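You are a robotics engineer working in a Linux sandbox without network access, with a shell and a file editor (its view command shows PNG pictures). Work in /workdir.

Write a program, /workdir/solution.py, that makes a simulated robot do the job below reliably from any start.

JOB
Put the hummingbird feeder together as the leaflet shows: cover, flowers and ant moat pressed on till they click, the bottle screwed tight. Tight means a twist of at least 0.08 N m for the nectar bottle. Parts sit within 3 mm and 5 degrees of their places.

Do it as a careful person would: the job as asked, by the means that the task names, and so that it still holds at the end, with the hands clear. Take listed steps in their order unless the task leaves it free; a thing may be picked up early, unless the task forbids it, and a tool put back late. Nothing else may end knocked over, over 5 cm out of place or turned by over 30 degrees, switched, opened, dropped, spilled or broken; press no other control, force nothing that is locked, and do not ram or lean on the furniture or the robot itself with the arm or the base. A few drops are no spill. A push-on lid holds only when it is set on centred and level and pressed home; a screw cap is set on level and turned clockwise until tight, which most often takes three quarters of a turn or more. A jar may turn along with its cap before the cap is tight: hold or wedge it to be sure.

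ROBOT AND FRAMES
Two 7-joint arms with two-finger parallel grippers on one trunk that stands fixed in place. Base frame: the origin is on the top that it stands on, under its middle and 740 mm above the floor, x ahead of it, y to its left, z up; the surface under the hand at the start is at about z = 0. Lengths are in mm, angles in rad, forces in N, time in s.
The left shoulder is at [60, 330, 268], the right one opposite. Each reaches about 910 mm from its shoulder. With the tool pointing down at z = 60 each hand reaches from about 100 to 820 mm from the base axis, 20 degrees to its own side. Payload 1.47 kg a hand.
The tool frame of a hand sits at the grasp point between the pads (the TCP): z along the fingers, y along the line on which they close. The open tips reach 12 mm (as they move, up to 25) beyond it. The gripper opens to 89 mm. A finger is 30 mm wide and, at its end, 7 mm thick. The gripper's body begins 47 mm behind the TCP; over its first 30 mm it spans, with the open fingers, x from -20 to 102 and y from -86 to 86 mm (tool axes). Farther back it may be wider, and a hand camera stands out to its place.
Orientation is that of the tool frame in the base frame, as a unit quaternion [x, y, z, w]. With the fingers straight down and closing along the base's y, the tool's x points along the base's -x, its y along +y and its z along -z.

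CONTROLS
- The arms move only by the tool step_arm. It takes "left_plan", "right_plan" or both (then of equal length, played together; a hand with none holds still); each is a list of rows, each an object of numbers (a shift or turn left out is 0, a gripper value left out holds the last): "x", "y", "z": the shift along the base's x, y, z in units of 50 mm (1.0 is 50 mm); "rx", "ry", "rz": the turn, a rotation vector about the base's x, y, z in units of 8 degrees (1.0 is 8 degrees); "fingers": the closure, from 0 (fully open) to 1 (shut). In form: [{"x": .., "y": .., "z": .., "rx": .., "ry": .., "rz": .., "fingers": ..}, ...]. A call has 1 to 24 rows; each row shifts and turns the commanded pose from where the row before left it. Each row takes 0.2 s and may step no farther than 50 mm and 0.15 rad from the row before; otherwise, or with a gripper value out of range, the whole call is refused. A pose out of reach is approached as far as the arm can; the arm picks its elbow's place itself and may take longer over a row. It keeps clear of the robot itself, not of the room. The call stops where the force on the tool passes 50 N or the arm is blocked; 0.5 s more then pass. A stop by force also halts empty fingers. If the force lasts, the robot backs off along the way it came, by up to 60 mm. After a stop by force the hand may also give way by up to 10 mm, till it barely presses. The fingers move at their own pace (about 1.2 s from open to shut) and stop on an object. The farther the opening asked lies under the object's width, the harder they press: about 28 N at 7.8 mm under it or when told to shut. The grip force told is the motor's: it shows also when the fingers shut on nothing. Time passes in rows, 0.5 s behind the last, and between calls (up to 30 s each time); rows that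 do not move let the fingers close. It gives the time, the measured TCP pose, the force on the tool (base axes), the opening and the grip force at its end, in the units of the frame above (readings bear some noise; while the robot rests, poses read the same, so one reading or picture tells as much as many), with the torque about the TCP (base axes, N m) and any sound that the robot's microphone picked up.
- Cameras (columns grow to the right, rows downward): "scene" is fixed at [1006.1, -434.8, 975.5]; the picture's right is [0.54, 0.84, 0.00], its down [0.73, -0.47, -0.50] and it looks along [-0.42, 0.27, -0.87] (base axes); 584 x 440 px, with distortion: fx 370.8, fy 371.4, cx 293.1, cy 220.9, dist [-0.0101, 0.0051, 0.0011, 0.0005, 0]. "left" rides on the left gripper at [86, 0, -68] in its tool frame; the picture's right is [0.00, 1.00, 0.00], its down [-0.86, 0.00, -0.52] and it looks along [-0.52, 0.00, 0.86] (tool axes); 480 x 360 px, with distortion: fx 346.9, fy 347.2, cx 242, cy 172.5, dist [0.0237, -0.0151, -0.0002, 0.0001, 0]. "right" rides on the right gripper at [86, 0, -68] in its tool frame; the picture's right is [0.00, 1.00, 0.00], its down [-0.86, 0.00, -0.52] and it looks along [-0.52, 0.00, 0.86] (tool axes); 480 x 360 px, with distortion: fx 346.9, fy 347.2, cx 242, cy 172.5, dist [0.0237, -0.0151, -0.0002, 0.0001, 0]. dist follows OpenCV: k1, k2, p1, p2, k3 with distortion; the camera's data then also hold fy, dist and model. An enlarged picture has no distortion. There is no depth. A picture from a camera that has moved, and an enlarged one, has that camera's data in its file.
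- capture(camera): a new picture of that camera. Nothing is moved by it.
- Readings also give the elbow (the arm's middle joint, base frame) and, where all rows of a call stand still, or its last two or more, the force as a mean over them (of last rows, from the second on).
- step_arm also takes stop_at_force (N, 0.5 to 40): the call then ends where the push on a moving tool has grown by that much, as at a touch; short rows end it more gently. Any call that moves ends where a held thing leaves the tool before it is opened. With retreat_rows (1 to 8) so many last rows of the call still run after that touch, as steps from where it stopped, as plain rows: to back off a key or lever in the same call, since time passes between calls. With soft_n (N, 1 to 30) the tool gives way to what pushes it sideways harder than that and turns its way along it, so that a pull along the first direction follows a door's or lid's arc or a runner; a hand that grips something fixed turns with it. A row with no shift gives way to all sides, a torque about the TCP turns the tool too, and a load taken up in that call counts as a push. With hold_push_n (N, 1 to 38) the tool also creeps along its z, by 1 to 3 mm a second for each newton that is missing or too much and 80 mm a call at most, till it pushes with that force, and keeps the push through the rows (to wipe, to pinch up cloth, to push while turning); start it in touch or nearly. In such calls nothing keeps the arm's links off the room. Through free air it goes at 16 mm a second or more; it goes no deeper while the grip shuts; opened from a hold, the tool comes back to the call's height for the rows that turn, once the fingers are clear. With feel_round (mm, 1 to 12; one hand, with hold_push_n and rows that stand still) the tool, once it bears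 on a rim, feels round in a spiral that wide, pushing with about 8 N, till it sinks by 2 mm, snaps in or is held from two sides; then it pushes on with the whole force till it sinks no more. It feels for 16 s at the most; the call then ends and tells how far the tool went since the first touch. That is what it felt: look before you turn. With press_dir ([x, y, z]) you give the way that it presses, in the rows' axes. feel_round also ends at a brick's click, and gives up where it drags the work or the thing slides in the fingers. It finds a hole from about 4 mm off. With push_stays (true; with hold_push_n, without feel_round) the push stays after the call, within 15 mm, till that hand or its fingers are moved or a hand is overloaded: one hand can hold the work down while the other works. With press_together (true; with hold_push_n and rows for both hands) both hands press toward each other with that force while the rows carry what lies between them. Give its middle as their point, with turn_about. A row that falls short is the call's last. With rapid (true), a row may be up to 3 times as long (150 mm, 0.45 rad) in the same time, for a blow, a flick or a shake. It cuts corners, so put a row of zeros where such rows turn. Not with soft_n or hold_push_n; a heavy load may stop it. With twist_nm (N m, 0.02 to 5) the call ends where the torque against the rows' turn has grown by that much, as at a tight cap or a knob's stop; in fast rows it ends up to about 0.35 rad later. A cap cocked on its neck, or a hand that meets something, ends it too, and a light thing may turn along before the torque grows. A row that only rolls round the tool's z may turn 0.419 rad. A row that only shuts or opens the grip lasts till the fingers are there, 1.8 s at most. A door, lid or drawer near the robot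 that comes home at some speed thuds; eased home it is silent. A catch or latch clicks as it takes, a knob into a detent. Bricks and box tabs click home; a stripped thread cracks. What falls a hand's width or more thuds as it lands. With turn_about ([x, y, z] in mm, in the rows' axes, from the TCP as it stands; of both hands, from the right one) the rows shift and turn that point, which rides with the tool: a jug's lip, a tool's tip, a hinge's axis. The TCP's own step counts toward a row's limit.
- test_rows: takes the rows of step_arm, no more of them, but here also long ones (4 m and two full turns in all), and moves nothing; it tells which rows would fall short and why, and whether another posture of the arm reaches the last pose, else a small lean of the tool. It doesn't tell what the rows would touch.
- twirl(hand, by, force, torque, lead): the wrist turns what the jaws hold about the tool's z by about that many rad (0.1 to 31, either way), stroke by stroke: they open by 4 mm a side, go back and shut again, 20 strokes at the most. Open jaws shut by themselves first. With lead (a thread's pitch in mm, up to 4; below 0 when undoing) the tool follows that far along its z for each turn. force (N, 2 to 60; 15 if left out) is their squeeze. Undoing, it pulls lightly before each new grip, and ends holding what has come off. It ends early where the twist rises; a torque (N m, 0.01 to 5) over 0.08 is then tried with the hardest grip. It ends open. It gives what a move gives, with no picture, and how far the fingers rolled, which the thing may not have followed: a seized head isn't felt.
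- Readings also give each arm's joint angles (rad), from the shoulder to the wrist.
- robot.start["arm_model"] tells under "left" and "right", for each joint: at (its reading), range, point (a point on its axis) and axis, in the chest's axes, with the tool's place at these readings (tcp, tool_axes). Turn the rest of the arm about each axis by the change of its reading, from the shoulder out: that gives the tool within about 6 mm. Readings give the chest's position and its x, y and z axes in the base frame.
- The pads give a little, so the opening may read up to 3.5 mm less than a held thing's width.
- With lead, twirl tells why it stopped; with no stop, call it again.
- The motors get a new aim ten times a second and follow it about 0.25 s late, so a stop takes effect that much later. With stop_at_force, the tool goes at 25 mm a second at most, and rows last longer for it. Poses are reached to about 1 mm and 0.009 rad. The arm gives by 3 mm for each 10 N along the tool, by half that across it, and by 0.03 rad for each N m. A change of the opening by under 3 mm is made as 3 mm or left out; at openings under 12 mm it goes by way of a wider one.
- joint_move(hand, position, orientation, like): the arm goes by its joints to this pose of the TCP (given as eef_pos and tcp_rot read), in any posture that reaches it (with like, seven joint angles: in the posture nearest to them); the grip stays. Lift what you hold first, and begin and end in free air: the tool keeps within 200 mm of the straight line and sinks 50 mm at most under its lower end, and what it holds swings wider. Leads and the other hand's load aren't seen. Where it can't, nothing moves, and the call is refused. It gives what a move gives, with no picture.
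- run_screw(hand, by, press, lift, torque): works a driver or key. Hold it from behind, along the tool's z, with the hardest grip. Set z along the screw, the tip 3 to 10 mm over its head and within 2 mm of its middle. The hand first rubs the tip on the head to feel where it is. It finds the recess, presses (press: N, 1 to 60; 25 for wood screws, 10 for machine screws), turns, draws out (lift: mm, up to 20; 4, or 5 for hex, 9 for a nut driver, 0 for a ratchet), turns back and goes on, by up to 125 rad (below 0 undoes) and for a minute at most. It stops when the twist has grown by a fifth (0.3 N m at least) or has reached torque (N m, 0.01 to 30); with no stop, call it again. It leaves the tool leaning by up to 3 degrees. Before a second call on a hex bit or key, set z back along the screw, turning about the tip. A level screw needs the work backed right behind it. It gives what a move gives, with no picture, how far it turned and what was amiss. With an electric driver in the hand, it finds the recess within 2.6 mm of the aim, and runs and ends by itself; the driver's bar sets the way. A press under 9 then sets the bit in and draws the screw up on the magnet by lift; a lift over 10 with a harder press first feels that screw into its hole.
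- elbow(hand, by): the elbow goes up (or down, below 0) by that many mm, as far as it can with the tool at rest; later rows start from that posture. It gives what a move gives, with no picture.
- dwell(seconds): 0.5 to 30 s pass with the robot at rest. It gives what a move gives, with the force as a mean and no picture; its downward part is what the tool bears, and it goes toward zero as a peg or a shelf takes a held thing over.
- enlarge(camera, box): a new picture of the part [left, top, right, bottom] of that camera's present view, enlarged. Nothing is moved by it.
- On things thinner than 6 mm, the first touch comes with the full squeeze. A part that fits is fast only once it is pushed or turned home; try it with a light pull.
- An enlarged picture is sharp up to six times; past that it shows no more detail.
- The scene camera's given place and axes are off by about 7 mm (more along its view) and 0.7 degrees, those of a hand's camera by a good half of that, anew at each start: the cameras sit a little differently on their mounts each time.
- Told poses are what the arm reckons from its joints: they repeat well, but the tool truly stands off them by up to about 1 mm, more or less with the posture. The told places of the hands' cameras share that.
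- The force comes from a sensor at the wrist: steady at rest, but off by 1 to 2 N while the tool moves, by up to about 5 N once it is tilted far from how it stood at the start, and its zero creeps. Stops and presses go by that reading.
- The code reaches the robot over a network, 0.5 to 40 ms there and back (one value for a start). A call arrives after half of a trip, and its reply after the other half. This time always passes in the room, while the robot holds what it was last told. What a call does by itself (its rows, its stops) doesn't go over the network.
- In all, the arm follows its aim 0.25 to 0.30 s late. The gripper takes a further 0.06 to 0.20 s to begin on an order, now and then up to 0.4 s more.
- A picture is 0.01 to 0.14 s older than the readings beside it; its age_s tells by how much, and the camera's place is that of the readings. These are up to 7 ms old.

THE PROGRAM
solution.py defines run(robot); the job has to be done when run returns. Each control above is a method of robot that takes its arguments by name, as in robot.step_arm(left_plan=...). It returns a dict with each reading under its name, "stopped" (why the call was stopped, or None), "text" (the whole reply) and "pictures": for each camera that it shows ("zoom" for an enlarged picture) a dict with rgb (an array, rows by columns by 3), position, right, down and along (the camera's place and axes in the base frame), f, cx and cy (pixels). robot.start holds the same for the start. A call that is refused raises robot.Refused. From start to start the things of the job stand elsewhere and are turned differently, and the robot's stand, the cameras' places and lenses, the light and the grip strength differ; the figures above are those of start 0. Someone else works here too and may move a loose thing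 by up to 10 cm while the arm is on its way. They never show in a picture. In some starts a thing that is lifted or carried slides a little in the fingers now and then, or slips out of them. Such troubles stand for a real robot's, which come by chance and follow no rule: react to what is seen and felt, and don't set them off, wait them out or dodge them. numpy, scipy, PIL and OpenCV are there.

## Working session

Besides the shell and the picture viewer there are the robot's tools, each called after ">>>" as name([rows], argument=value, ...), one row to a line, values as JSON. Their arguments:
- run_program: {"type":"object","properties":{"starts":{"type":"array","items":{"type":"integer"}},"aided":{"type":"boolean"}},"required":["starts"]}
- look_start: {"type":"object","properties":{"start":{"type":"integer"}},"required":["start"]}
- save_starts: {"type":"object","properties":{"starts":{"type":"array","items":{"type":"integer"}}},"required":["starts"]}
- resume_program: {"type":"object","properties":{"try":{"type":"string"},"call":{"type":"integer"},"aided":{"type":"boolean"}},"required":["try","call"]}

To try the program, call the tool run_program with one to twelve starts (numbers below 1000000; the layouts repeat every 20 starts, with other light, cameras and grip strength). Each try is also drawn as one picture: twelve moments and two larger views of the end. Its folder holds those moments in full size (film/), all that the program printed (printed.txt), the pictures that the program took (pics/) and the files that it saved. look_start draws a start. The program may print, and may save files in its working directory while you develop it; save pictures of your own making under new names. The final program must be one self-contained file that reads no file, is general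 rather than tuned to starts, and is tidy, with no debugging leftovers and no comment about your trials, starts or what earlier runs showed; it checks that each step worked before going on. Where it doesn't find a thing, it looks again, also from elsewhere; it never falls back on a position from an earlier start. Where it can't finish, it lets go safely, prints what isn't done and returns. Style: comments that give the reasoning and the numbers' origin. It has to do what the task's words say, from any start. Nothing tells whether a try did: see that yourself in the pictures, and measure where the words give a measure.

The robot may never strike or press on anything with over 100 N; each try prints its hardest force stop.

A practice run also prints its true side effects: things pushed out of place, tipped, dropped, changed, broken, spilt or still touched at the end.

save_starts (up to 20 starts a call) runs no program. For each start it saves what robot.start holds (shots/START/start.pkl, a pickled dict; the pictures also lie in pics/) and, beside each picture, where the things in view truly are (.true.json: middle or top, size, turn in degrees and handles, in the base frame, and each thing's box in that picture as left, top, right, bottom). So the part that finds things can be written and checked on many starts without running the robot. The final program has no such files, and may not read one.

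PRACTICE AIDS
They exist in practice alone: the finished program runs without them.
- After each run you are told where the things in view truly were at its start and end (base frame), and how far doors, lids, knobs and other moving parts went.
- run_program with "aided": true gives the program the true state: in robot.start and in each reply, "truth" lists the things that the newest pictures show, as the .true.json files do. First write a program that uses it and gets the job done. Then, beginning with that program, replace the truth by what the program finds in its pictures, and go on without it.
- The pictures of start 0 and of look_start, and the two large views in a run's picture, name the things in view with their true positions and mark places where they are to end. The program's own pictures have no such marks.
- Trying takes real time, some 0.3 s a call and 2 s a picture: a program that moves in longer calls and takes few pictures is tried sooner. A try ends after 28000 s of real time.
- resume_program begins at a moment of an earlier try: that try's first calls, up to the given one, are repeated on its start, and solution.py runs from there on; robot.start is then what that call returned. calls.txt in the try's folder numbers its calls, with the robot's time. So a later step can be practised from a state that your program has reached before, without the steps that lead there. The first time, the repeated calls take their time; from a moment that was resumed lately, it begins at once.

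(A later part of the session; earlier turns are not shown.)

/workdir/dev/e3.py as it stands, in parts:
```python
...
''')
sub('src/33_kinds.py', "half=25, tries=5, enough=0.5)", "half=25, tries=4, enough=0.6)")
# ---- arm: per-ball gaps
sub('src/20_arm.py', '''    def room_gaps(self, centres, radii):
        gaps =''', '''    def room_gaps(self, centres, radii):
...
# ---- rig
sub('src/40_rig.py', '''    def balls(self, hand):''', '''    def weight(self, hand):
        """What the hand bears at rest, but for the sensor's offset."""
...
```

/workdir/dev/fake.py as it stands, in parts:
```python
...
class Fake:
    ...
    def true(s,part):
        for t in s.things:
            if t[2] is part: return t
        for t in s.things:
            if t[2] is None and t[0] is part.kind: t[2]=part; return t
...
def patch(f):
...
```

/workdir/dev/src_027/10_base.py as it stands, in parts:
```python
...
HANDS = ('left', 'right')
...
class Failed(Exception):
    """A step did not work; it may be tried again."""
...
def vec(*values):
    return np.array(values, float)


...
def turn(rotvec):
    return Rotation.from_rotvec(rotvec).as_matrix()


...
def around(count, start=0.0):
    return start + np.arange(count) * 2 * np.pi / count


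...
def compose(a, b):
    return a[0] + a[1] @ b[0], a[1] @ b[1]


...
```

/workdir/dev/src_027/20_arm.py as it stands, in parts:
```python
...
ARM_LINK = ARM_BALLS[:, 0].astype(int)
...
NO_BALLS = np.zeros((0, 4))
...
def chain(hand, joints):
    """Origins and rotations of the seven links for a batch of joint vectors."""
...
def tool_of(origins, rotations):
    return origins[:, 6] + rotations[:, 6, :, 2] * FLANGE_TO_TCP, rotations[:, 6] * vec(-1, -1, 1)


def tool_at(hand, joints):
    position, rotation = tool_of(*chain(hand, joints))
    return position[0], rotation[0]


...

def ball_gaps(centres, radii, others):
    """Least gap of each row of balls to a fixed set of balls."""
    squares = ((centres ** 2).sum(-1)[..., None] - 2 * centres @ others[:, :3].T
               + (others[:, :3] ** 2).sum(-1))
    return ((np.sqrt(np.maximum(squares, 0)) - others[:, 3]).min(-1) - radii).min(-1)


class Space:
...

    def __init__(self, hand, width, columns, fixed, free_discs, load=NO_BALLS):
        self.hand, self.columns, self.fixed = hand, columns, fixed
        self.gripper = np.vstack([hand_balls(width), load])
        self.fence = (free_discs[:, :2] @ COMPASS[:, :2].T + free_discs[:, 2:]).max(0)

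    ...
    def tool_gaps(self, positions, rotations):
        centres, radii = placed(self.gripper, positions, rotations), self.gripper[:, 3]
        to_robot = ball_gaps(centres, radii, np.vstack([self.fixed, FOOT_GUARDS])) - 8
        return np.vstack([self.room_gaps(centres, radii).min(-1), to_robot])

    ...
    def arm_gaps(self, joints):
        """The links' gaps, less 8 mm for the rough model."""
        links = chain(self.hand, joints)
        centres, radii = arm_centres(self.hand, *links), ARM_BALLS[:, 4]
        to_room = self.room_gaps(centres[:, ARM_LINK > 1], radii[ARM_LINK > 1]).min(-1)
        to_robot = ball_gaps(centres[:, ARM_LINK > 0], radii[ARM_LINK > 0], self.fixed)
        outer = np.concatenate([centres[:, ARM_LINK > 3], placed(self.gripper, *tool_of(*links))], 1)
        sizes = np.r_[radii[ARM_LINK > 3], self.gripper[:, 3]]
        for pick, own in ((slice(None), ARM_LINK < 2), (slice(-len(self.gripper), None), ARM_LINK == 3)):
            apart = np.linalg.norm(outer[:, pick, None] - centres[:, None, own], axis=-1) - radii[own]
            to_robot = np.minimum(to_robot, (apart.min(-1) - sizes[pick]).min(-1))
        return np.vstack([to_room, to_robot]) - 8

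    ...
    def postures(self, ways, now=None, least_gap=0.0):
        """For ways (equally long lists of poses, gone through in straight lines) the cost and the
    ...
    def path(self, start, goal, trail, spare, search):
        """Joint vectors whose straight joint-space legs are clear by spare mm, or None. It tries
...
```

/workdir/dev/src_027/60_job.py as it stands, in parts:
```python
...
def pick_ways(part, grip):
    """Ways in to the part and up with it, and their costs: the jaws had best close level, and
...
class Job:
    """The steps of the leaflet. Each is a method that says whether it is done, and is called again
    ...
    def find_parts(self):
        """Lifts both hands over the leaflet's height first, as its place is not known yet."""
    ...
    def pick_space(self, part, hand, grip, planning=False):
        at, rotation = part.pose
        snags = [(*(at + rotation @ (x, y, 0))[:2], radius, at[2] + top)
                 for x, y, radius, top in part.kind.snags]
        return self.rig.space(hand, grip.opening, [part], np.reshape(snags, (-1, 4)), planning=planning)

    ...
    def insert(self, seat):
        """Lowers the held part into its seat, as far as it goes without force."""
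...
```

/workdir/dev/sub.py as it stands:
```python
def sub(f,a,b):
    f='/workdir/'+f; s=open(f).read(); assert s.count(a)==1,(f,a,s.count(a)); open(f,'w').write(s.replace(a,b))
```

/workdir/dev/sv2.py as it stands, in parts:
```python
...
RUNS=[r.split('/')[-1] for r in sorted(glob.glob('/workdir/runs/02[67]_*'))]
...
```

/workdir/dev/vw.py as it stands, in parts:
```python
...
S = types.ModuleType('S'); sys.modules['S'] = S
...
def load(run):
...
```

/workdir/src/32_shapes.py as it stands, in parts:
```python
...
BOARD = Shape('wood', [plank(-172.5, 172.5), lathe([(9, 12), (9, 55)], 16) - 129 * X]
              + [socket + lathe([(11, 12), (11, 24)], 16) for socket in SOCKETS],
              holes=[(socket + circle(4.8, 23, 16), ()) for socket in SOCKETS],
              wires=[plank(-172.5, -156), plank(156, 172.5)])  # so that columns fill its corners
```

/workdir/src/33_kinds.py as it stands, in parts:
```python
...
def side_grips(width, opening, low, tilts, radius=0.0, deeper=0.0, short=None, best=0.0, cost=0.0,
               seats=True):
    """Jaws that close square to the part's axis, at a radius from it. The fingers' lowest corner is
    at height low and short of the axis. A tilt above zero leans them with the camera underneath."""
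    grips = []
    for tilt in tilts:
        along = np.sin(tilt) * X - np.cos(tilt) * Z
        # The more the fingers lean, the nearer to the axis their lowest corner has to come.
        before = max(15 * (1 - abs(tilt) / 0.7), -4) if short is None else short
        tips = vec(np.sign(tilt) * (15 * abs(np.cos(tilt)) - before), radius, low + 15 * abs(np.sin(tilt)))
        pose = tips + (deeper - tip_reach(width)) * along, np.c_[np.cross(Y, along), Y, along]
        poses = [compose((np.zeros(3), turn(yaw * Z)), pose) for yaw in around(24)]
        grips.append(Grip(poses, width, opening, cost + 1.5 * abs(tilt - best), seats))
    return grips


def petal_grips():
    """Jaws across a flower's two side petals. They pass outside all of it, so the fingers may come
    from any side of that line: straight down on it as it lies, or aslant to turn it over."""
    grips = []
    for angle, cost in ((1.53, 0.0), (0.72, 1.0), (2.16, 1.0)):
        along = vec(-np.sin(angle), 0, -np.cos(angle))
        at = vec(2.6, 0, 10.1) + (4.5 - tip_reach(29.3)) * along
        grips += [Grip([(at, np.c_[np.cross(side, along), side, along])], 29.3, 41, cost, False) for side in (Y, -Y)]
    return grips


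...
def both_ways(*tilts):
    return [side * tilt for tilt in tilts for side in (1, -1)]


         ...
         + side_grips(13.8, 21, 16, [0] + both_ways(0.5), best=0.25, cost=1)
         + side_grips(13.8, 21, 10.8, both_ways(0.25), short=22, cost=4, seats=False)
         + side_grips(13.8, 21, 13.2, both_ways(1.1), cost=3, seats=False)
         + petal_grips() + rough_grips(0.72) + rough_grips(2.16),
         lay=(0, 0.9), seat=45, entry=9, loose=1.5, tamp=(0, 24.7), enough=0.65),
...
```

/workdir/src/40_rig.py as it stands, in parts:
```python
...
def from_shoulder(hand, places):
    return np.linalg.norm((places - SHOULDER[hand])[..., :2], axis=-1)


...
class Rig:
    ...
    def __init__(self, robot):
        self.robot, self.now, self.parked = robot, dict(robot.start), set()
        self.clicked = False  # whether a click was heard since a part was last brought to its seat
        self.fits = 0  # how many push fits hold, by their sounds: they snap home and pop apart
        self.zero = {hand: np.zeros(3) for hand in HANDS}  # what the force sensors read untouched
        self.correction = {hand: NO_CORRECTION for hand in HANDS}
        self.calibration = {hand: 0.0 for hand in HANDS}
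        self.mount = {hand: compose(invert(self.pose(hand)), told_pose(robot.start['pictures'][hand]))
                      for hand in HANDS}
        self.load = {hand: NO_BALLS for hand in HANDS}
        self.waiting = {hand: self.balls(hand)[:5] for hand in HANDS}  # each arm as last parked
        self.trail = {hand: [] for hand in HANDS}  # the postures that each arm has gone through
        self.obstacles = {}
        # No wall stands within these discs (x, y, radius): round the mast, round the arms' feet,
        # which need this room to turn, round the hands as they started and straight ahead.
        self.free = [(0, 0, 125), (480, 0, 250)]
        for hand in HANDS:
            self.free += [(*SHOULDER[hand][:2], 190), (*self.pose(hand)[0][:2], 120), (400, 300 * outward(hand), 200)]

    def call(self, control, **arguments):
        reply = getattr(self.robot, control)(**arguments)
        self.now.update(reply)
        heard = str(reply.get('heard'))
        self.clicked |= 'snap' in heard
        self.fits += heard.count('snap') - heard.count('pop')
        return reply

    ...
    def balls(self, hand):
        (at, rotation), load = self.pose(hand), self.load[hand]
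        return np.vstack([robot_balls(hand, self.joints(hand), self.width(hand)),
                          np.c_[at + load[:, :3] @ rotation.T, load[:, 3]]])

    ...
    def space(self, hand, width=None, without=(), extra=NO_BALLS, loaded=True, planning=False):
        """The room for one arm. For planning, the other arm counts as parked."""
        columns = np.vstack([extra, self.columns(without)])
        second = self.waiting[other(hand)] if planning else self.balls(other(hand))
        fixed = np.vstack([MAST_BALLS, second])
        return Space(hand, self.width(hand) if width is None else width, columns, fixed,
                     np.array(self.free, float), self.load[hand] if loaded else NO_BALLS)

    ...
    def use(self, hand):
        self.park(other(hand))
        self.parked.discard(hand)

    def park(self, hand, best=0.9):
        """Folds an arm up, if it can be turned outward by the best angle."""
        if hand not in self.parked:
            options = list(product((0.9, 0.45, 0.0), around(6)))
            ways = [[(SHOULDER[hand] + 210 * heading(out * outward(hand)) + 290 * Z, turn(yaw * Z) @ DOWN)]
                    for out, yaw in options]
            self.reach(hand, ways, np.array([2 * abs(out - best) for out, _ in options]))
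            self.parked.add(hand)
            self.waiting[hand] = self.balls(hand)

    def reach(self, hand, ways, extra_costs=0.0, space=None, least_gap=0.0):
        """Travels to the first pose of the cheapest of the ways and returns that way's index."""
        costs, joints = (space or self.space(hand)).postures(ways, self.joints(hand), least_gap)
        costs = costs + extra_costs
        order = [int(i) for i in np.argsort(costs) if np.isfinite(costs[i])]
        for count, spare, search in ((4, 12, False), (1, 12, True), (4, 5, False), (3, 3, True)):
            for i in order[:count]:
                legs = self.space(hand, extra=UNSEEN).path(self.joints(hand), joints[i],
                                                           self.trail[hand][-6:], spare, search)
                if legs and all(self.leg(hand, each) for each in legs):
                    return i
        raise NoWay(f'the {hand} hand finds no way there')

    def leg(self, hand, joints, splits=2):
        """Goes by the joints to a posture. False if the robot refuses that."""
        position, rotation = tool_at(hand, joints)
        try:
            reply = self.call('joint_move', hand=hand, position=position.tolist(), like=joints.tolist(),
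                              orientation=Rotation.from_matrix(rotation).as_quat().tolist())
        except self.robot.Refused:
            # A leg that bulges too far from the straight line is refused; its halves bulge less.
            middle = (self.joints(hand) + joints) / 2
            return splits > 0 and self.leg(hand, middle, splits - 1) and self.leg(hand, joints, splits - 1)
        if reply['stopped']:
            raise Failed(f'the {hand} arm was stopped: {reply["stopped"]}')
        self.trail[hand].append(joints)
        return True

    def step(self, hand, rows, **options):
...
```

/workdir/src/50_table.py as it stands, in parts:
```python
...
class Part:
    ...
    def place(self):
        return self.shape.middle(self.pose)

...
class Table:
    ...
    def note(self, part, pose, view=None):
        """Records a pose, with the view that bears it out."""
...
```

```bash
cd /workdir; python3 - <<'E'
import sys; sys.path.insert(0,'dev')
from sub import sub
f='src/40_rig.py'
sub(f,'''    def leg(self, hand, joints, splits=2):
        """Goes by the joints to a posture. False if the robot refuses that."""
        position, rotation = tool_at(hand, joints)
        try:
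            reply = self.call('joint_move', hand=hand, position=position.tolist(), like=joints.tolist(),
                              orientation=Rotation.from_matrix(rotation).as_quat().tolist())
        except self.robot.Refused:
            # A leg that bulges too far from the straight line is refused; its halves bulge less.
            middle = (self.joints(hand) + joints) / 2
            return splits > 0 and self.leg(hand, middle, splits - 1) and self.leg(hand, joints, splits - 1)
        if reply['stopped']:
            raise Failed(f'the {hand} arm was stopped: {reply["stopped"]}')
        self.trail[hand].append(joints)
        return True
''','''    def leg(self, hand, joints, splits=3):
        """Goes to a posture along the straight line in joint space. False if that is refused."""
        start = self.joints(hand)
        if not bulges(hand, start, joints):
            with suppress(self.robot.Refused):
                stopped = self.joint_move(hand, joints)
                if stopped and 'left the tool' not in stopped:
                    self.barred[hand].append(self.joints(hand))
                    self.joint_move(hand, start)
                if stopped:
                    raise Failed(f'the {hand} arm was stopped: {stopped}')
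                self.trail[hand] += [start, joints]
                return True
        return splits > 0 and all(self.leg(hand, end, splits - 1) for end in ((start + joints) / 2, joints))

    def joint_move(self, hand, joints):
        position, rotation = tool_at(hand, joints)
        return self.call('joint_move', hand=hand, position=position.tolist(), like=joints.tolist(),
                         orientation=Rotation.from_matrix(rotation).as_quat().tolist())['stopped']
''')
sub(f,'''            self.reach(hand, ways, np.array([2 * abs(out - best) for out, _ in options]))
            self.parked.add(hand)
            self.waiting[hand] = self.balls(hand)
''','''            try:
                self.reach(hand, ways, np.array([2 * abs(out - best) for out, _ in options]))
            except NoWay:
                if not self.trail[hand]:
                    raise
                self.retrace(hand)
                return self.park(hand, best)
            self.parked.add(hand)
            self.waiting[hand], self.trail[hand] = self.balls(hand), []

    def retrace(self, hand):
        """Backs out of a tight corner along the last two legs, which were free on the way in."""
        earlier, last = self.trail[hand][:-4], self.trail[hand][-4:]
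        for joints in last[::-1]:
            self.leg(hand, joints)
        self.trail[hand] = earlier
''')
sub(f,"self.trail[hand][-6:], spare, search)","self.trail[hand][-10:], spare, search)")
sub(f,'''        self.trail = {hand: [] for hand in HANDS}  # the postures that each arm has gone through
''','''        self.trail = {hand: [] for hand in HANDS}  # both ends of each leg since the arm was parked
        self.barred = {hand: [] for hand in HANDS}  # postures in which it met something unknown
''')
sub(f,"np.array(self.free, float), self.load[hand] if loaded else NO_BALLS)","np.array(self.free, float), self.load[hand] if loaded else NO_BALLS, self.barred[hand])")
f='src/20_arm.py'
sub(f,'''    def __init__(self, hand, width, columns, fixed, free_discs, load=NO_BALLS):
        self.hand, self.columns, self.fixed = hand, columns, fixed
''','''    def __init__(self, hand, width, columns, fixed, free_discs, load, barred):
        self.hand, self.columns, self.fixed, self.barred = hand, columns, fixed, barred
''')
sub(f,'''        to_robot = ball_gaps(centres[:, ARM_LINK > 0]''','''        for posture in self.barred:  # each bars 0.25 rad round it
            to_room[1] = np.minimum(to_room[1], 200 * np.abs(joints - posture)[:, :6].max(1) - 42)
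        to_robot = ball_gaps(centres[:, ARM_LINK > 0]''')
sub(f,'''def ball_gaps(centres, radii, others):''','''def bulges(hand, start, end):
    """Whether the tool strays far on a straight leg in joint space. From 200 mm aside or 50 mm down
    the robot takes a way of its own instead, which does not mind the room."""
    places = tool_of(*chain(hand, np.linspace(start, end, 25)))[0]
    aside = np.linalg.norm(places[:, None] - np.linspace(places[0], places[-1], 25), axis=-1).min(1)
    return aside.max() > 130 or places[:, 2].min() < places[[0, -1], 2].min() - 30


def ball_gaps(centres, radii, others):''')
sub('src/33_kinds.py','''         + side_grips(13.8, 21, 10.8, both_ways(0.25), short=22, cost=4, seats=False)
''','''         + side_grips(13.8, 21, 13.4, both_ways(0.12), short=22, cost=4, seats=False)
         + side_grips(13.8, 21, 10.8, both_ways(0.25), short=22, cost=4, seats=False)
''')
E
cat /tmp/d3.py; cat dev/fuzz.py
```

```text
import sys; sys.path.insert(0,'/workdir/dev')
from fake import *
i=12
for l in LAY[i]: print(l[0],l[1],round(np.degrees(l[3])),l[4])
f=Fake(i,1); patch(f); job=f.job=S.Job(f); job.find_parts(); T=job.table; rig=job.rig
for h in HANDS: rig.park(h)
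for p in T.parts:
    if p.pose: T.note(p,f.true(p)[1],1)
for p in (T.basin,T.ring,T.cover): T.note(p,None)
for part in T.flowers:
    c=part.place
    if min(from_shoulder(h,c) for h in HANDS)>130: continue
    print(c,np.degrees(tilt_of(part.pose)),[n.name for n in T.neighbours(part,90)])
    for out in (1.5,.9,.45,0,-.45):
        hand='right'
        ways=[[(SHOULDER[hand] + 210 * heading(out * outward(hand)) + 290 * Z, turn(yaw * Z) @ DOWN)] for yaw in around(6)]
        try: rig.reach(hand,ways)
        except NoWay: print(out,'no park'); continue
        rig.waiting[hand]=rig.balls(hand)
        ok=[(h[0],gi) for gi,g in enumerate(part.kind.grips) for h in HANDS if np.isfinite(job.pick_space(part,h,g,planning=True).postures(pick_ways(part,g)[0],least_gap=.5)[0]).any()]
        ways,costs=nudge_ways(T,part)
        n=[int(np.isfinite(rig.space(h,0,[part],planning=True).postures(ways,least_gap=.5)[0]).sum()) for h in HANDS]
        sp=rig.space('left',0,[part],planning=True)
        P=np.array([[p[0] for p in w] for w in ways]); R=np.array([[p[1] for p in w] for w in ways])
        G=sp.tool_gaps(P.reshape(-1,3),R.reshape(-1,3,3)).reshape(3,len(ways),5).min(2)
        print(out,ok,n,(G>.5).sum(1),(G.min(0)>.5).sum())
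"""pick coverage: fuzz.py KIND ZONE N  (ZONE: base, mast, board, leaflet, ring, far)"""
import sys; A=sys.argv[1:]
from fake import *
import collections, multiprocessing
def setup():
    f=Fake(4,1); patch(f); job=f.job=S.Job(f); job.find_parts()
    for h in HANDS: job.rig.park(h)
    return f,job
f,job=setup(); T=job.table; rig=job.rig; KEEP=dict(rig.obstacles); FREE=list(rig.free)
def one(a):
    name,zone,seed=a; rng=np.random.default_rng(seed); part=[p for p in T.parts if p.name==name][0]
    rig.obstacles={}; rig.free=list(FREE); rests=part.kind.rests; k=rng.integers(len(rests)) if name=='flower' else 0
    R=turn(rng.uniform(0,6.3)*Z)@rests[k][0]
    def lay(c): return part.shape.standing(R,c)
    def pts(c): p=lay(c); return p[0]+part.shape.points@R.T
    gap=rng.uniform(0,float(A[3]) if len(A)>3 else 25); az=rng.uniform(-2,2)
    if zone in('base','mast'):
        o=vec(60,330*rng.choice([-1,1]),0) if zone=='base' else np.zeros(3); az=az if zone=='base' else az*.8
        d=200.
        for _ in range(4): d+=78+gap-np.linalg.norm((pts(o+d*heading(az))-o)[:,:2],axis=1).min()
        c=o+d*heading(az)
    elif zone=='far':
        o=vec(60,330*rng.choice([-1,1]),0); d=rng.uniform(700,880); az=rng.uniform(-.3,1.2)*np.sign(o[1]); c=o+d*heading(az)
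    else:
        o=vec(rng.uniform(250,550),rng.uniform(-300,300),0); Ro=turn(rng.uniform(0,6.3)*Z)
        if zone=='board': cols=BOARD.columns((o,Ro))
        elif zone=='ring': cols=np.vstack([RING.columns((o+18.4*Z,Ro)),COVER.columns((o+30*Z,Ro))])
        else:
            o[0]+=200; Ro=turn(rng.uniform(-.8,.8)*Z); b,a=Ro[:,0],Ro[:,1]
            cols=leaflet_columns(np.array([o-215*a-100*b,o+215*a-100*b,o+215*a+75*b+270*Z,o-215*a+75*b+270*Z]))
        rig.obstacles['x']=cols; az=rng.uniform(0,6.3) if zone!='leaflet' else azimuth(-b)+az; d=400.
        for _ in range(12):
            P=pts(o+d*heading(az)); d+=gap-(np.linalg.norm(P[::3,None,:2]-cols[:,:2],axis=-1)-cols[:,2]).min()
        c=o+d*heading(az)
        if min(np.linalg.norm((c-q)[:2]) for q in (0*Z,*SHOULDER.values()))<130+part.shape.size/2: return None
    T.note(part,lay(c),1); ok=[]; rig.free.append((*c[:2],float(os.environ.get("FREE",150))))
    for gi,g in enumerate(part.kind.grips):
        for h in rig.free_hands(c):
            if np.isfinite(job.pick_space(part,h,g,planning=True).postures(pick_ways(part,g)[0],least_gap=.5)[0]).any(): ok.append(gi); break
        if ok and '-a' not in sys.argv: break
    if not ok and name=='flower':
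        ways,costs=nudge_ways(T,part)
        for h in rig.free_hands(c):
            q=rig.space(h,0,[part],planning=True).postures(ways,least_gap=.5)[0]+costs
            if np.isfinite(q).any(): ok.append(99); w=ways[q.argmin()]; '-w' in sys.argv and print(c.round(),(w[3][0]-w[1][0]).round(),w[1][1][:,2]); break
    return k,gap,d,az,ok,c,azimuth(R[:,2])-az
if __name__=='__main__':
  for name in A[0].split(','):
    for zone in A[1].split(','):
        t0=time.time(); Rs=[r for r in multiprocessing.Pool(2).map(one,[(name,zone,s) for s in range(int(A[2]))],1) if r]
        for k in sorted({r[0] for r in Rs}):
            g=[r for r in Rs if r[0]==k]; bad=[r for r in g if not r[4]]
            print(name,zone,'rest',k,len(g),'bad',len(bad),sorted((round(r[1]),round(r[2]),round(np.degrees(r[3]))) for r in bad)[-6:],dict(sorted(collections.Counter(r[4][0] for r in g if r[4]).items())),'%.0fs'%(time.time()-t0),flush=True)
```

```bash
cd /workdir; cp dev/layouts.pkl dev/layouts0.pkl; cat > /tmp/e7.py <<'E'
import sys; sys.path.insert(0,'/workdir/dev')
from sv2 import *
import re
LAY=pickle.load(open('dev/layouts0.pkl','rb'))
for run in RUNS:
    i=int(run.split('start')[1])%20; L=LAY[i]=list(LAY[i]); log=open(f'runs/{run}/log.txt').read()
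    B=re.findall(r'(\S+) BOARD \[(.*?)\] (\S+)',log)
    if B and not any('board' in l[0] for l in L):
        k=0 if run!='026_start12' else None
        if k is None: continue
        L.append(('drying board',np.array(B[0][1].split(),float) if i!=12 else S.vec(-65,-116,28),None,np.radians(float(B[0][2])),0)); print(i,'board added')
    elif B and run!='026_start12':
        for k,l in enumerate(L):
            if 'board' in l[0] and np.cos(l[3]-np.radians(float(B[0][2])))<0: L[k]=(*l[:3],l[3]+np.pi,l[4]); print(i,'board turned')
print([(i,len(LAY[i])) for i in range(20)])
for l in LAY[12]: print(l[0],l[1],l[4])
pickle.dump(LAY,open('dev/layouts.pkl','wb'))
E
python3 /tmp/e7.py; grep SPOT runs/027_start32/log.txt | head -10 | sed 's/  */ /g'
```

```text
16 board added
3 board added
11 board added
12 board added
[(0, 10), (1, 11), (2, 10), (3, 11), (4, 11), (5, 11), (6, 11), (7, 11), (8, 10), (9, 11), (10, 11), (11, 11), (12, 10), (13, 11), (14, 11), (15, 11), (16, 11), (17, 11), (18, 11), (19, 11)]
der basin [ 262 -205   20] 0
erch ring [ 359 -416   10] 0
der cover [ 583 -534   15] 0
ic flower [ 137 -273   13] 0
ic flower [ 324 -106   13] 0
ic flower [  41 -228   25] 0
ic flower [150  59  13] 0
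ar bottle [ 171 -121   27] 90
r leaflet [554 -62 133] 0
drying board [ -65. -116.   28.] 0
 34.8 SPOT basin [ 258. -202. 19.2] v20
 34.8 SPOT ring [ 358. -414. 9.1] v20
 34.8 SPOT cover [ 578. -530. 15.] v20
 34.8 SPOT bottle [ 166. -130. 27.] v20
 34.8 SPOT moat [ 186. -346. 28.] v20
 34.8 SPOT board [ -54. -118. 27.5] v20
 34.8 SPOT flower [ 138. -270. 12.3] v20
 34.8 SPOT flower [ 326. -106. 12.3] v20
 34.8 SPOT flower [154. 62. 12.3] v20
 34.8 SPOT flower [ 38. -226. 24.4] v20
```

```bash
cd /workdir; python3 - <<'E'
import pickle,numpy as np
L=pickle.load(open('dev/layouts.pkl','rb')); L[12].append(('ant moat',np.array([190,-347,28]),None,0.,0)); pickle.dump(L,open('dev/layouts.pkl','wb'))
E
sed -i 's/(1.5,.9,.45,0,-.45)/(.9,0)/' /tmp/d3.py; timeout 500 python3 /tmp/d3.py | tail -7
```

```text
ant moat [ 190 -347   28] 0 0
[ 137.   -273.     12.35] 0.00011459347208369784 ['moat', 'board']
0.9 [] [0, 1] [310 576  12] 2
0 [('l', 12)] [2, 1] [310 576  12] 2
[  41.   -228.     24.35] 0.00011459665254114654 ['board']
0.9 [('l', 12)] [0, 0] [276 576  12] 1
0 [] [0, 0] [276 576  12] 1
```

```bash
cd /workdir; cat > /tmp/d4.py <<'E'
import sys; sys.path.insert(0,'/workdir/dev')
from fake import *
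f=Fake(12,1); patch(f); job=f.job=S.Job(f); job.find_parts(); T=job.table; rig=job.rig
for h in HANDS: rig.park(h)
for p in T.parts:
    if p.pose: T.note(p,f.true(p)[1],1)
for p in (T.basin,T.ring,T.cover): T.note(p,None)
fl=[p for p in T.flowers if from_shoulder('right',p.place)<130]
for part in fl[::-1]:
  others=[p for p in fl if p is not part]; keep=[(p,p.pose) for p in others]
  if part.place[0]<100:
    for p in others: T.note(p,None)
  for out in (.9,0):
    rig.use('right'); rig.park('right',out)
    for tilt,low,short in [(0,14,23),(.12,13.4,22),(.18,12.5,22),(.25,10.8,22),(.25,12.2,20),(.25,13.2,16),(.35,13.2,12),(.5,13.2,9),(.5,13.2,None),(.75,13.2,None),(.75,13.2,3),(.9,13.2,-2),(1.1,13.2,None),(1.1,14.5,-2),(1.3,15,-4)]:
        line=''
        for s in (1,-1):
            g=side_grips(13.8,21,low,[s*tilt if tilt else s*1e-6],short=short)[0]; p0=g.poses[0]; g.poses=[compose((np.zeros(3),turn(y*Z)),p0) for y in around(72)]
            sp=job.pick_space(part,'left',g,planning=True); ways=pick_ways(part,g)[0]
            P=np.array([[p[0] for p in w] for w in ways]); R=np.array([[p[1] for p in w] for w in ways])
            G=sp.tool_gaps(P.reshape(-1,3),R.reshape(-1,3,3)).reshape(3,len(ways),3).min(2); k=G.min(0).argmax()
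            line+=f' | gaps {G[:,k].round(1)} tool {(G.min(0)>.5).sum()} arm {np.isfinite(sp.postures(ways,least_gap=.5)[0]).sum()}'
        print(part.place[:2],out,tilt,low,short,line)
  for p,pose in keep: T.note(p,pose,1)
E
timeout 500 python3 /tmp/d4.py | sed 's/  */ /g'
```

```text
[ 41. -228.] 0.9 0 14 23 | gaps [ 2. 99. -4.9] tool 0 arm 0 | gaps [ 13. 99. -19.7] tool 0 arm 0
[ 41. -228.] 0.9 0.12 13.4 22 | gaps [ 2.7 99. 3.9] tool 9 arm 0 | gaps [ 1.8 99. -19. ] tool 0 arm 0
[ 41. -228.] 0.9 0.18 12.5 22 | gaps [ 4.8 99. 6. ] tool 14 arm 0 | gaps [ 6.5 99. -16.1] tool 0 arm 0
[ 41. -228.] 0.9 0.25 10.8 22 | gaps [ 5.2 99. 5.5] tool 8 arm 2 | gaps [ 6.1 99. -12.9] tool 0 arm 0
[ 41. -228.] 0.9 0.25 12.2 20 | gaps [ 5.8 99. 4.7] tool 15 arm 0 | gaps [ 6.9 99. -13.3] tool 0 arm 0
[ 41. -228.] 0.9 0.25 13.2 16 | gaps [ 4.3 99. 5.4] tool 9 arm 0 | gaps [ 4. 99. -15.4] tool 0 arm 0
[ 41. -228.] 0.9 0.35 13.2 12 | gaps [ 7.2 99. 2.6] tool 4 arm 4 | gaps [ 5.3 99. -11.3] tool 0 arm 0
[ 41. -228.] 0.9 0.5 13.2 9 | gaps [ 9.3 99. 1.7] tool 2 arm 2 | gaps [11.3 99. -5. ] tool 0 arm 0
[ 41. -228.] 0.9 0.5 13.2 None | gaps [13.6 99. -3. ] tool 0 arm 0 | gaps [14.4 99. -8.4] tool 0 arm 0
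[ 41. -228.] 0.9 0.75 13.2 None | gaps [14.6 99. -3.5] tool 0 arm 0 | gaps [14.6 99. -3.5] tool 0 arm 0
[ 41. -228.] 0.9 0.75 13.2 3 | gaps [12.6 99. 0.5] tool 1 arm 0 | gaps [12.6 99. 0.5] tool 1 arm 0
[ 41. -228.] 0.9 0.9 13.2 -2 | gaps [ 7.5 99. -2.3] tool 0 arm 0 | gaps [14.3 99. -1. ] tool 0 arm 0
[ 41. -228.] 0.9 1.1 13.2 None | gaps [-16.6 99. -14.4] tool 0 arm 0 | gaps [ 9.5 99. -2.7] tool 0 arm 0
[ 41. -228.] 0.9 1.1 14.5 -2 | gaps [-15.3 99. -13.2] tool 0 arm 0 | gaps [ 9.5 99. -0.7] tool 0 arm 0
[ 41. -228.] 0.9 1.3 15 -4 | gaps [-38.2 99. -0.1] tool 0 arm 0 | gaps [ 8. 99. 0.2] tool 0 arm 0
[ 41. -228.] 0 0 14 23 | gaps [ 2.3 99. -47.9] tool 0 arm 0 | gaps [ 3.1 99. -48.1] tool 0 arm 0
[ 41. -228.] 0 0.12 13.4 22 | gaps [ 2.1 99. -35.8] tool 0 arm 0 | gaps [ 4.1 99. -36.6] tool 0 arm 0
[ 41. -228.] 0 0.18 12.5 22 | gaps [ 1.4 99. -27.9] tool 0 arm 0 | gaps [ 3.6 99. -28.6] tool 0 arm 0
[ 41. -228.] 0 0.25 10.8 22 | gaps [ 0.1 99. -17.8] tool 0 arm 0 | gaps [ 7.7 99. -24.2] tool 0 arm 0
[ 41. -228.] 0 0.25 12.2 20 | gaps [ 1.4 99. -20.2] tool 0 arm 0 | gaps [ 8. 99. -26.2] tool 0 arm 0
[ 41. -228.] 0 0.25 13.2 16 | gaps [ 2.7 99. -24.1] tool 0 arm 0 | gaps [ 7.9 99. -28.6] tool 0 arm 0
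[ 41. -228.] 0 0.35 13.2 12 | gaps [ 3.9 99. -13.8] tool 0 arm 0 | gaps [ 3.9 99. -26.2] tool 0 arm 0
[ 41. -228.] 0 0.5 13.2 9 | gaps [ 8.3 99. 1.2] tool 2 arm 2 | gaps [ 9. 99. -21.9] tool 0 arm 0
[ 41. -228.] 0 0.5 13.2 None | gaps [13.6 99. -3.4] tool 0 arm 0 | gaps [ 14.4 99. -22.5] tool 0 arm 0
[ 41. -228.] 0 0.75 13.2 None | gaps [14.6 99. -3.5] tool 0 arm 0 | gaps [ 10.6 99. -29.3] tool 0 arm 0
[ 41. -228.] 0 0.75 13.2 3 | gaps [12.6 99. 0.5] tool 1 arm 0 | gaps [ 7.8 99. -30.6] tool 0 arm 0
[ 41. -228.] 0 0.9 13.2 -2 | gaps [ 7.5 99. -2.3] tool 0 arm 0 | gaps [ 10.3 99. -24. ] tool 0 arm 0
[ 41. -228.] 0 1.1 13.2 None | gaps [-16.6 99. -14.4] tool 0 arm 0 | gaps [ 9.5 99. -2.7] tool 0 arm 0
[ 41. -228.] 0 1.1 14.5 -2 | gaps [-15.3 99. -13.2] tool 0 arm 0 | gaps [ 9.5 99. -1. ] tool 0 arm 0
[ 41. -228.] 0 1.3 15 -4 | gaps [-38.2 99. -0.1] tool 0 arm 0 | gaps [ 8. 99. 0.2] tool 0 arm 0
[ 137. -273.] 0.9 0 14 23 | gaps [ 14. 99. -45.1] tool 0 arm 0 | gaps [ 14. 99. -47.4] tool 0 arm 0
[ 137. -273.] 0.9 0.12 13.4 22 | gaps [ 13.8 99. -36.6] tool 0 arm 0 | gaps [ 13.8 99. -39.8] tool 0 arm 0
[ 137. -273.] 0.9 0.18 12.5 22 | gaps [ 13. 99. -30.] tool 0 arm 0 | gaps [ 13. 99. -33.2] tool 0 arm 0
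[ 137. -273.] 0.9 0.25 10.8 22 | gaps [ 11.5 99. -20.8] tool 0 arm 0 | gaps [ 11.5 99. -25.5] tool 0 arm 0
[ 137. -273.] 0.9 0.25 12.2 20 | gaps [ 12.9 99. -23.2] tool 0 arm 0 | gaps [ 12.9 99. -27.2] tool 0 arm 0
[ 137. -273.] 0.9 0.25 13.2 16 | gaps [ 13.9 99. -26.7] tool 0 arm 0 | gaps [ 13.9 99. -30. ] tool 0 arm 0
[ 137. -273.] 0.9 0.35 13.2 12 | gaps [ 14.2 99. -17.2] tool 0 arm 0 | gaps [ 14.2 99. -21.5] tool 0 arm 0
[ 137. -273.] 0.9 0.5 13.2 9 | gaps [14.4 99. -5.9] tool 0 arm 0 | gaps [ 14.4 99. -16.2] tool 0 arm 0
[ 137. -273.] 0.9 0.5 13.2 None | gaps [ 14.4 99. -10.6] tool 0 arm 0 | gaps [ 14.4 99. -17.3] tool 0 arm 0
[ 137. -273.] 0.9 0.75 13.2 None | gaps [ 13.5 99. -11.5] tool 0 arm 0 | gaps [ 14.6 99. -25.5] tool 0 arm 0
[ 137. -273.] 0.9 0.75 13.2 3 | gaps [13.5 99. -7.5] tool 0 arm 0 | gaps [ 14.6 99. -25.6] tool 0 arm 0
[ 137. -273.] 0.9 0.9 13.2 -2 | gaps [-4.5 99. -9.2] tool 0 arm 0 | gaps [ 14.5 99. -21. ] tool 0 arm 0
[ 137. -273.] 0.9 1.1 13.2 None | gaps [-28.6 99. -25.1] tool 0 arm 0 | gaps [14.3 99. -6.4] tool 0 arm 0
[ 137. -273.] 0.9 1.1 14.5 -2 | gaps [-27.3 99. -23.8] tool 0 arm 0 | gaps [15.6 99. -4.4] tool 0 arm 0
[ 137. -273.] 0.9 1.3 15 -4 | gaps [-50.2 99. -4.2] tool 0 arm 0 | gaps [11.3 99. -1.2] tool 0 arm 0
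[ 137. -273.] 0 0 14 23 | gaps [ 14. 99. -15.9] tool 0 arm 0 | gaps [ 14. 99. -31.1] tool 0 arm 0
[ 137. -273.] 0 0.12 13.4 22 | gaps [13.8 99. -4.2] tool 0 arm 0 | gaps [ 13.8 99. -27.1] tool 0 arm 0
[ 137. -273.] 0 0.18 12.5 22 | gaps [13. 99. 2.] tool 3 arm 3 | gaps [ 13. 99. -24.9] tool 0 arm 0
[ 137. -273.] 0 0.25 10.8 22 | gaps [11.5 99. 4.1] tool 7 arm 6 | gaps [ 11.5 99. -21.9] tool 0 arm 0
[ 137. -273.] 0 0.25 12.2 20 | gaps [12.9 99. 2.3] tool 4 arm 2 | gaps [ 12.9 99. -22.1] tool 0 arm 0
[ 137. -273.] 0 0.25 13.2 16 | gaps [13.9 99. -1.7] tool 0 arm 0 | gaps [ 13.9 99. -23.6] tool 0 arm 0
[ 137. -273.] 0 0.35 13.2 12 | gaps [14.2 99. -4.8] tool 0 arm 0 | gaps [ 14.2 99. -20.4] tool 0 arm 0
[ 137. -273.] 0 0.5 13.2 9 | gaps [14.4 99. -5.9] tool 0 arm 0 | gaps [ 14.4 99. -14. ] tool 0 arm 0
[ 137. -273.] 0 0.5 13.2 None | gaps [ 14.4 99. -10.6] tool 0 arm 0 | gaps [ 14.4 99. -16.8] tool 0 arm 0
[ 137. -273.] 0 0.75 13.2 None | gaps [ 13.5 99. -11.5] tool 0 arm 0 | gaps [ 14.6 99. -11.5] tool 0 arm 0
[ 137. -273.] 0 0.75 13.2 3 | gaps [13.5 99. -7.5] tool 0 arm 0 | gaps [14.6 99. -7.5] tool 0 arm 0
[ 137. -273.] 0 0.9 13.2 -2 | gaps [-4.5 99. -9.2] tool 0 arm 0 | gaps [14.5 99. -9.2] tool 0 arm 0
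[ 137. -273.] 0 1.1 13.2 None | gaps [-28.6 99. -25.1] tool 0 arm 0 | gaps [14.3 99. -6.4] tool 0 arm 0
[ 137. -273.] 0 1.1 14.5 -2 | gaps [-27.3 99. -23.8] tool 0 arm 0 | gaps [15.6 99. -4.4] tool 0 arm 0
[ 137. -273.] 0 1.3 15 -4 | gaps [-50.2 99. -4.2] tool 0 arm 0 | gaps [11.3 99. -1.2] tool 0 arm 0
```

```bash
cd /workdir; python3 - <<'E'
import sys; sys.path.insert(0,'dev')
from sub import sub
f='src/33_kinds.py'
sub(f,'''         + side_grips(13.8, 21, 13.4, both_ways(0.12), short=22, cost=4, seats=False)
         + side_grips(13.8, 21, 10.8, both_ways(0.25), short=22, cost=4, seats=False)
         + side_grips(13.8, 21, 13.2, both_ways(1.1), cost=3, seats=False)
         + petal_grips() + rough''','''         + side_grips(13.8, 21, 13.2, both_ways(1.1), cost=3, seats=False)
         + edge_grips() + petal_grips() + rough''')
sub(f,'''def petal_grips():''','''def edge_grips():
    """Only the fingers' edge on a flower's bud, 3 to 5 mm of it: for one that stands by an arm."""
    return [grip for tilt, low, short in ((0.25, 10.8, 22), (0.35, 11.6, 17), (0.5, 11.9, 12))
            for grip in side_grips(13.8, 21, low, both_ways(tilt), short=short, cost=4, seats=False, yaws=48)]


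def petal_grips():''')
sub(f,"               seats=True):","               seats=True, yaws=24):")
sub(f,"pose) for yaw in around(24)]","pose) for yaw in around(yaws)]")
E
cat > /tmp/d4.py <<'E'
import sys; sys.path.insert(0,'/workdir/dev')
from fake import *
f=Fake(12,1); patch(f); job=f.job=S.Job(f); job.find_parts(); T=job.table; rig=job.rig
for h in HANDS: rig.park(h)
for p in T.parts:
    if p.pose: T.note(p,f.true(p)[1],1)
for p in (T.basin,T.ring,T.cover): T.note(p,None)
fl=[p for p in T.flowers if from_shoulder('right',p.place)<130]; rng=np.random.default_rng(0)
for part in fl:
  pose=part.pose
  for out in (.9,0):
    rig.use('right'); rig.park('right',out); line=[]
    for k in range(8):
        T.note(part,(pose[0]+np.r_[rng.uniform(-2,2,2),0],turn(rng.uniform(0,6)*Z)),1)
        line.append([(gi,int(n)) for gi,g in enumerate(part.kind.grips[:18]) for n in [np.isfinite(job.pick_space(part,'left',g,planning=True).postures(pick_ways(part,g)[0],least_gap=.5)[0]).sum()] if n])
    print(pose[0],out,line)
  T.note(part,None)
E
timeout 500 python3 /tmp/d4.py | sed 's/  */ /g'
```

```text
[ 137. -273. 0.] 0.9 [[], [], [], [], [], [], [], []]
[ 137. -273. 0.] 0 [[(12, 4)], [(12, 5), (14, 1)], [(12, 4)], [(12, 4)], [(12, 5), (14, 1)], [(12, 3)], [(12, 3)], [(12, 5)]]
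[ 41. -228. 12.] 0.9 [[(12, 1), (14, 11), (16, 8)], [(12, 2), (14, 11), (16, 8)], [(12, 1), (14, 7), (16, 3)], [(14, 7), (16, 3)], [(12, 1), (14, 8), (16, 4)], [(14, 8), (16, 4)], [(12, 2), (14, 11), (16, 8)], [(12, 2), (14, 10), (16, 7)]]
[ 41. -228. 12.] 0 [[(16, 7)], [(16, 5)], [(16, 4)], [(16, 5)], [(16, 6)], [(16, 3)], [(16, 7)], [(16, 7)]]
```

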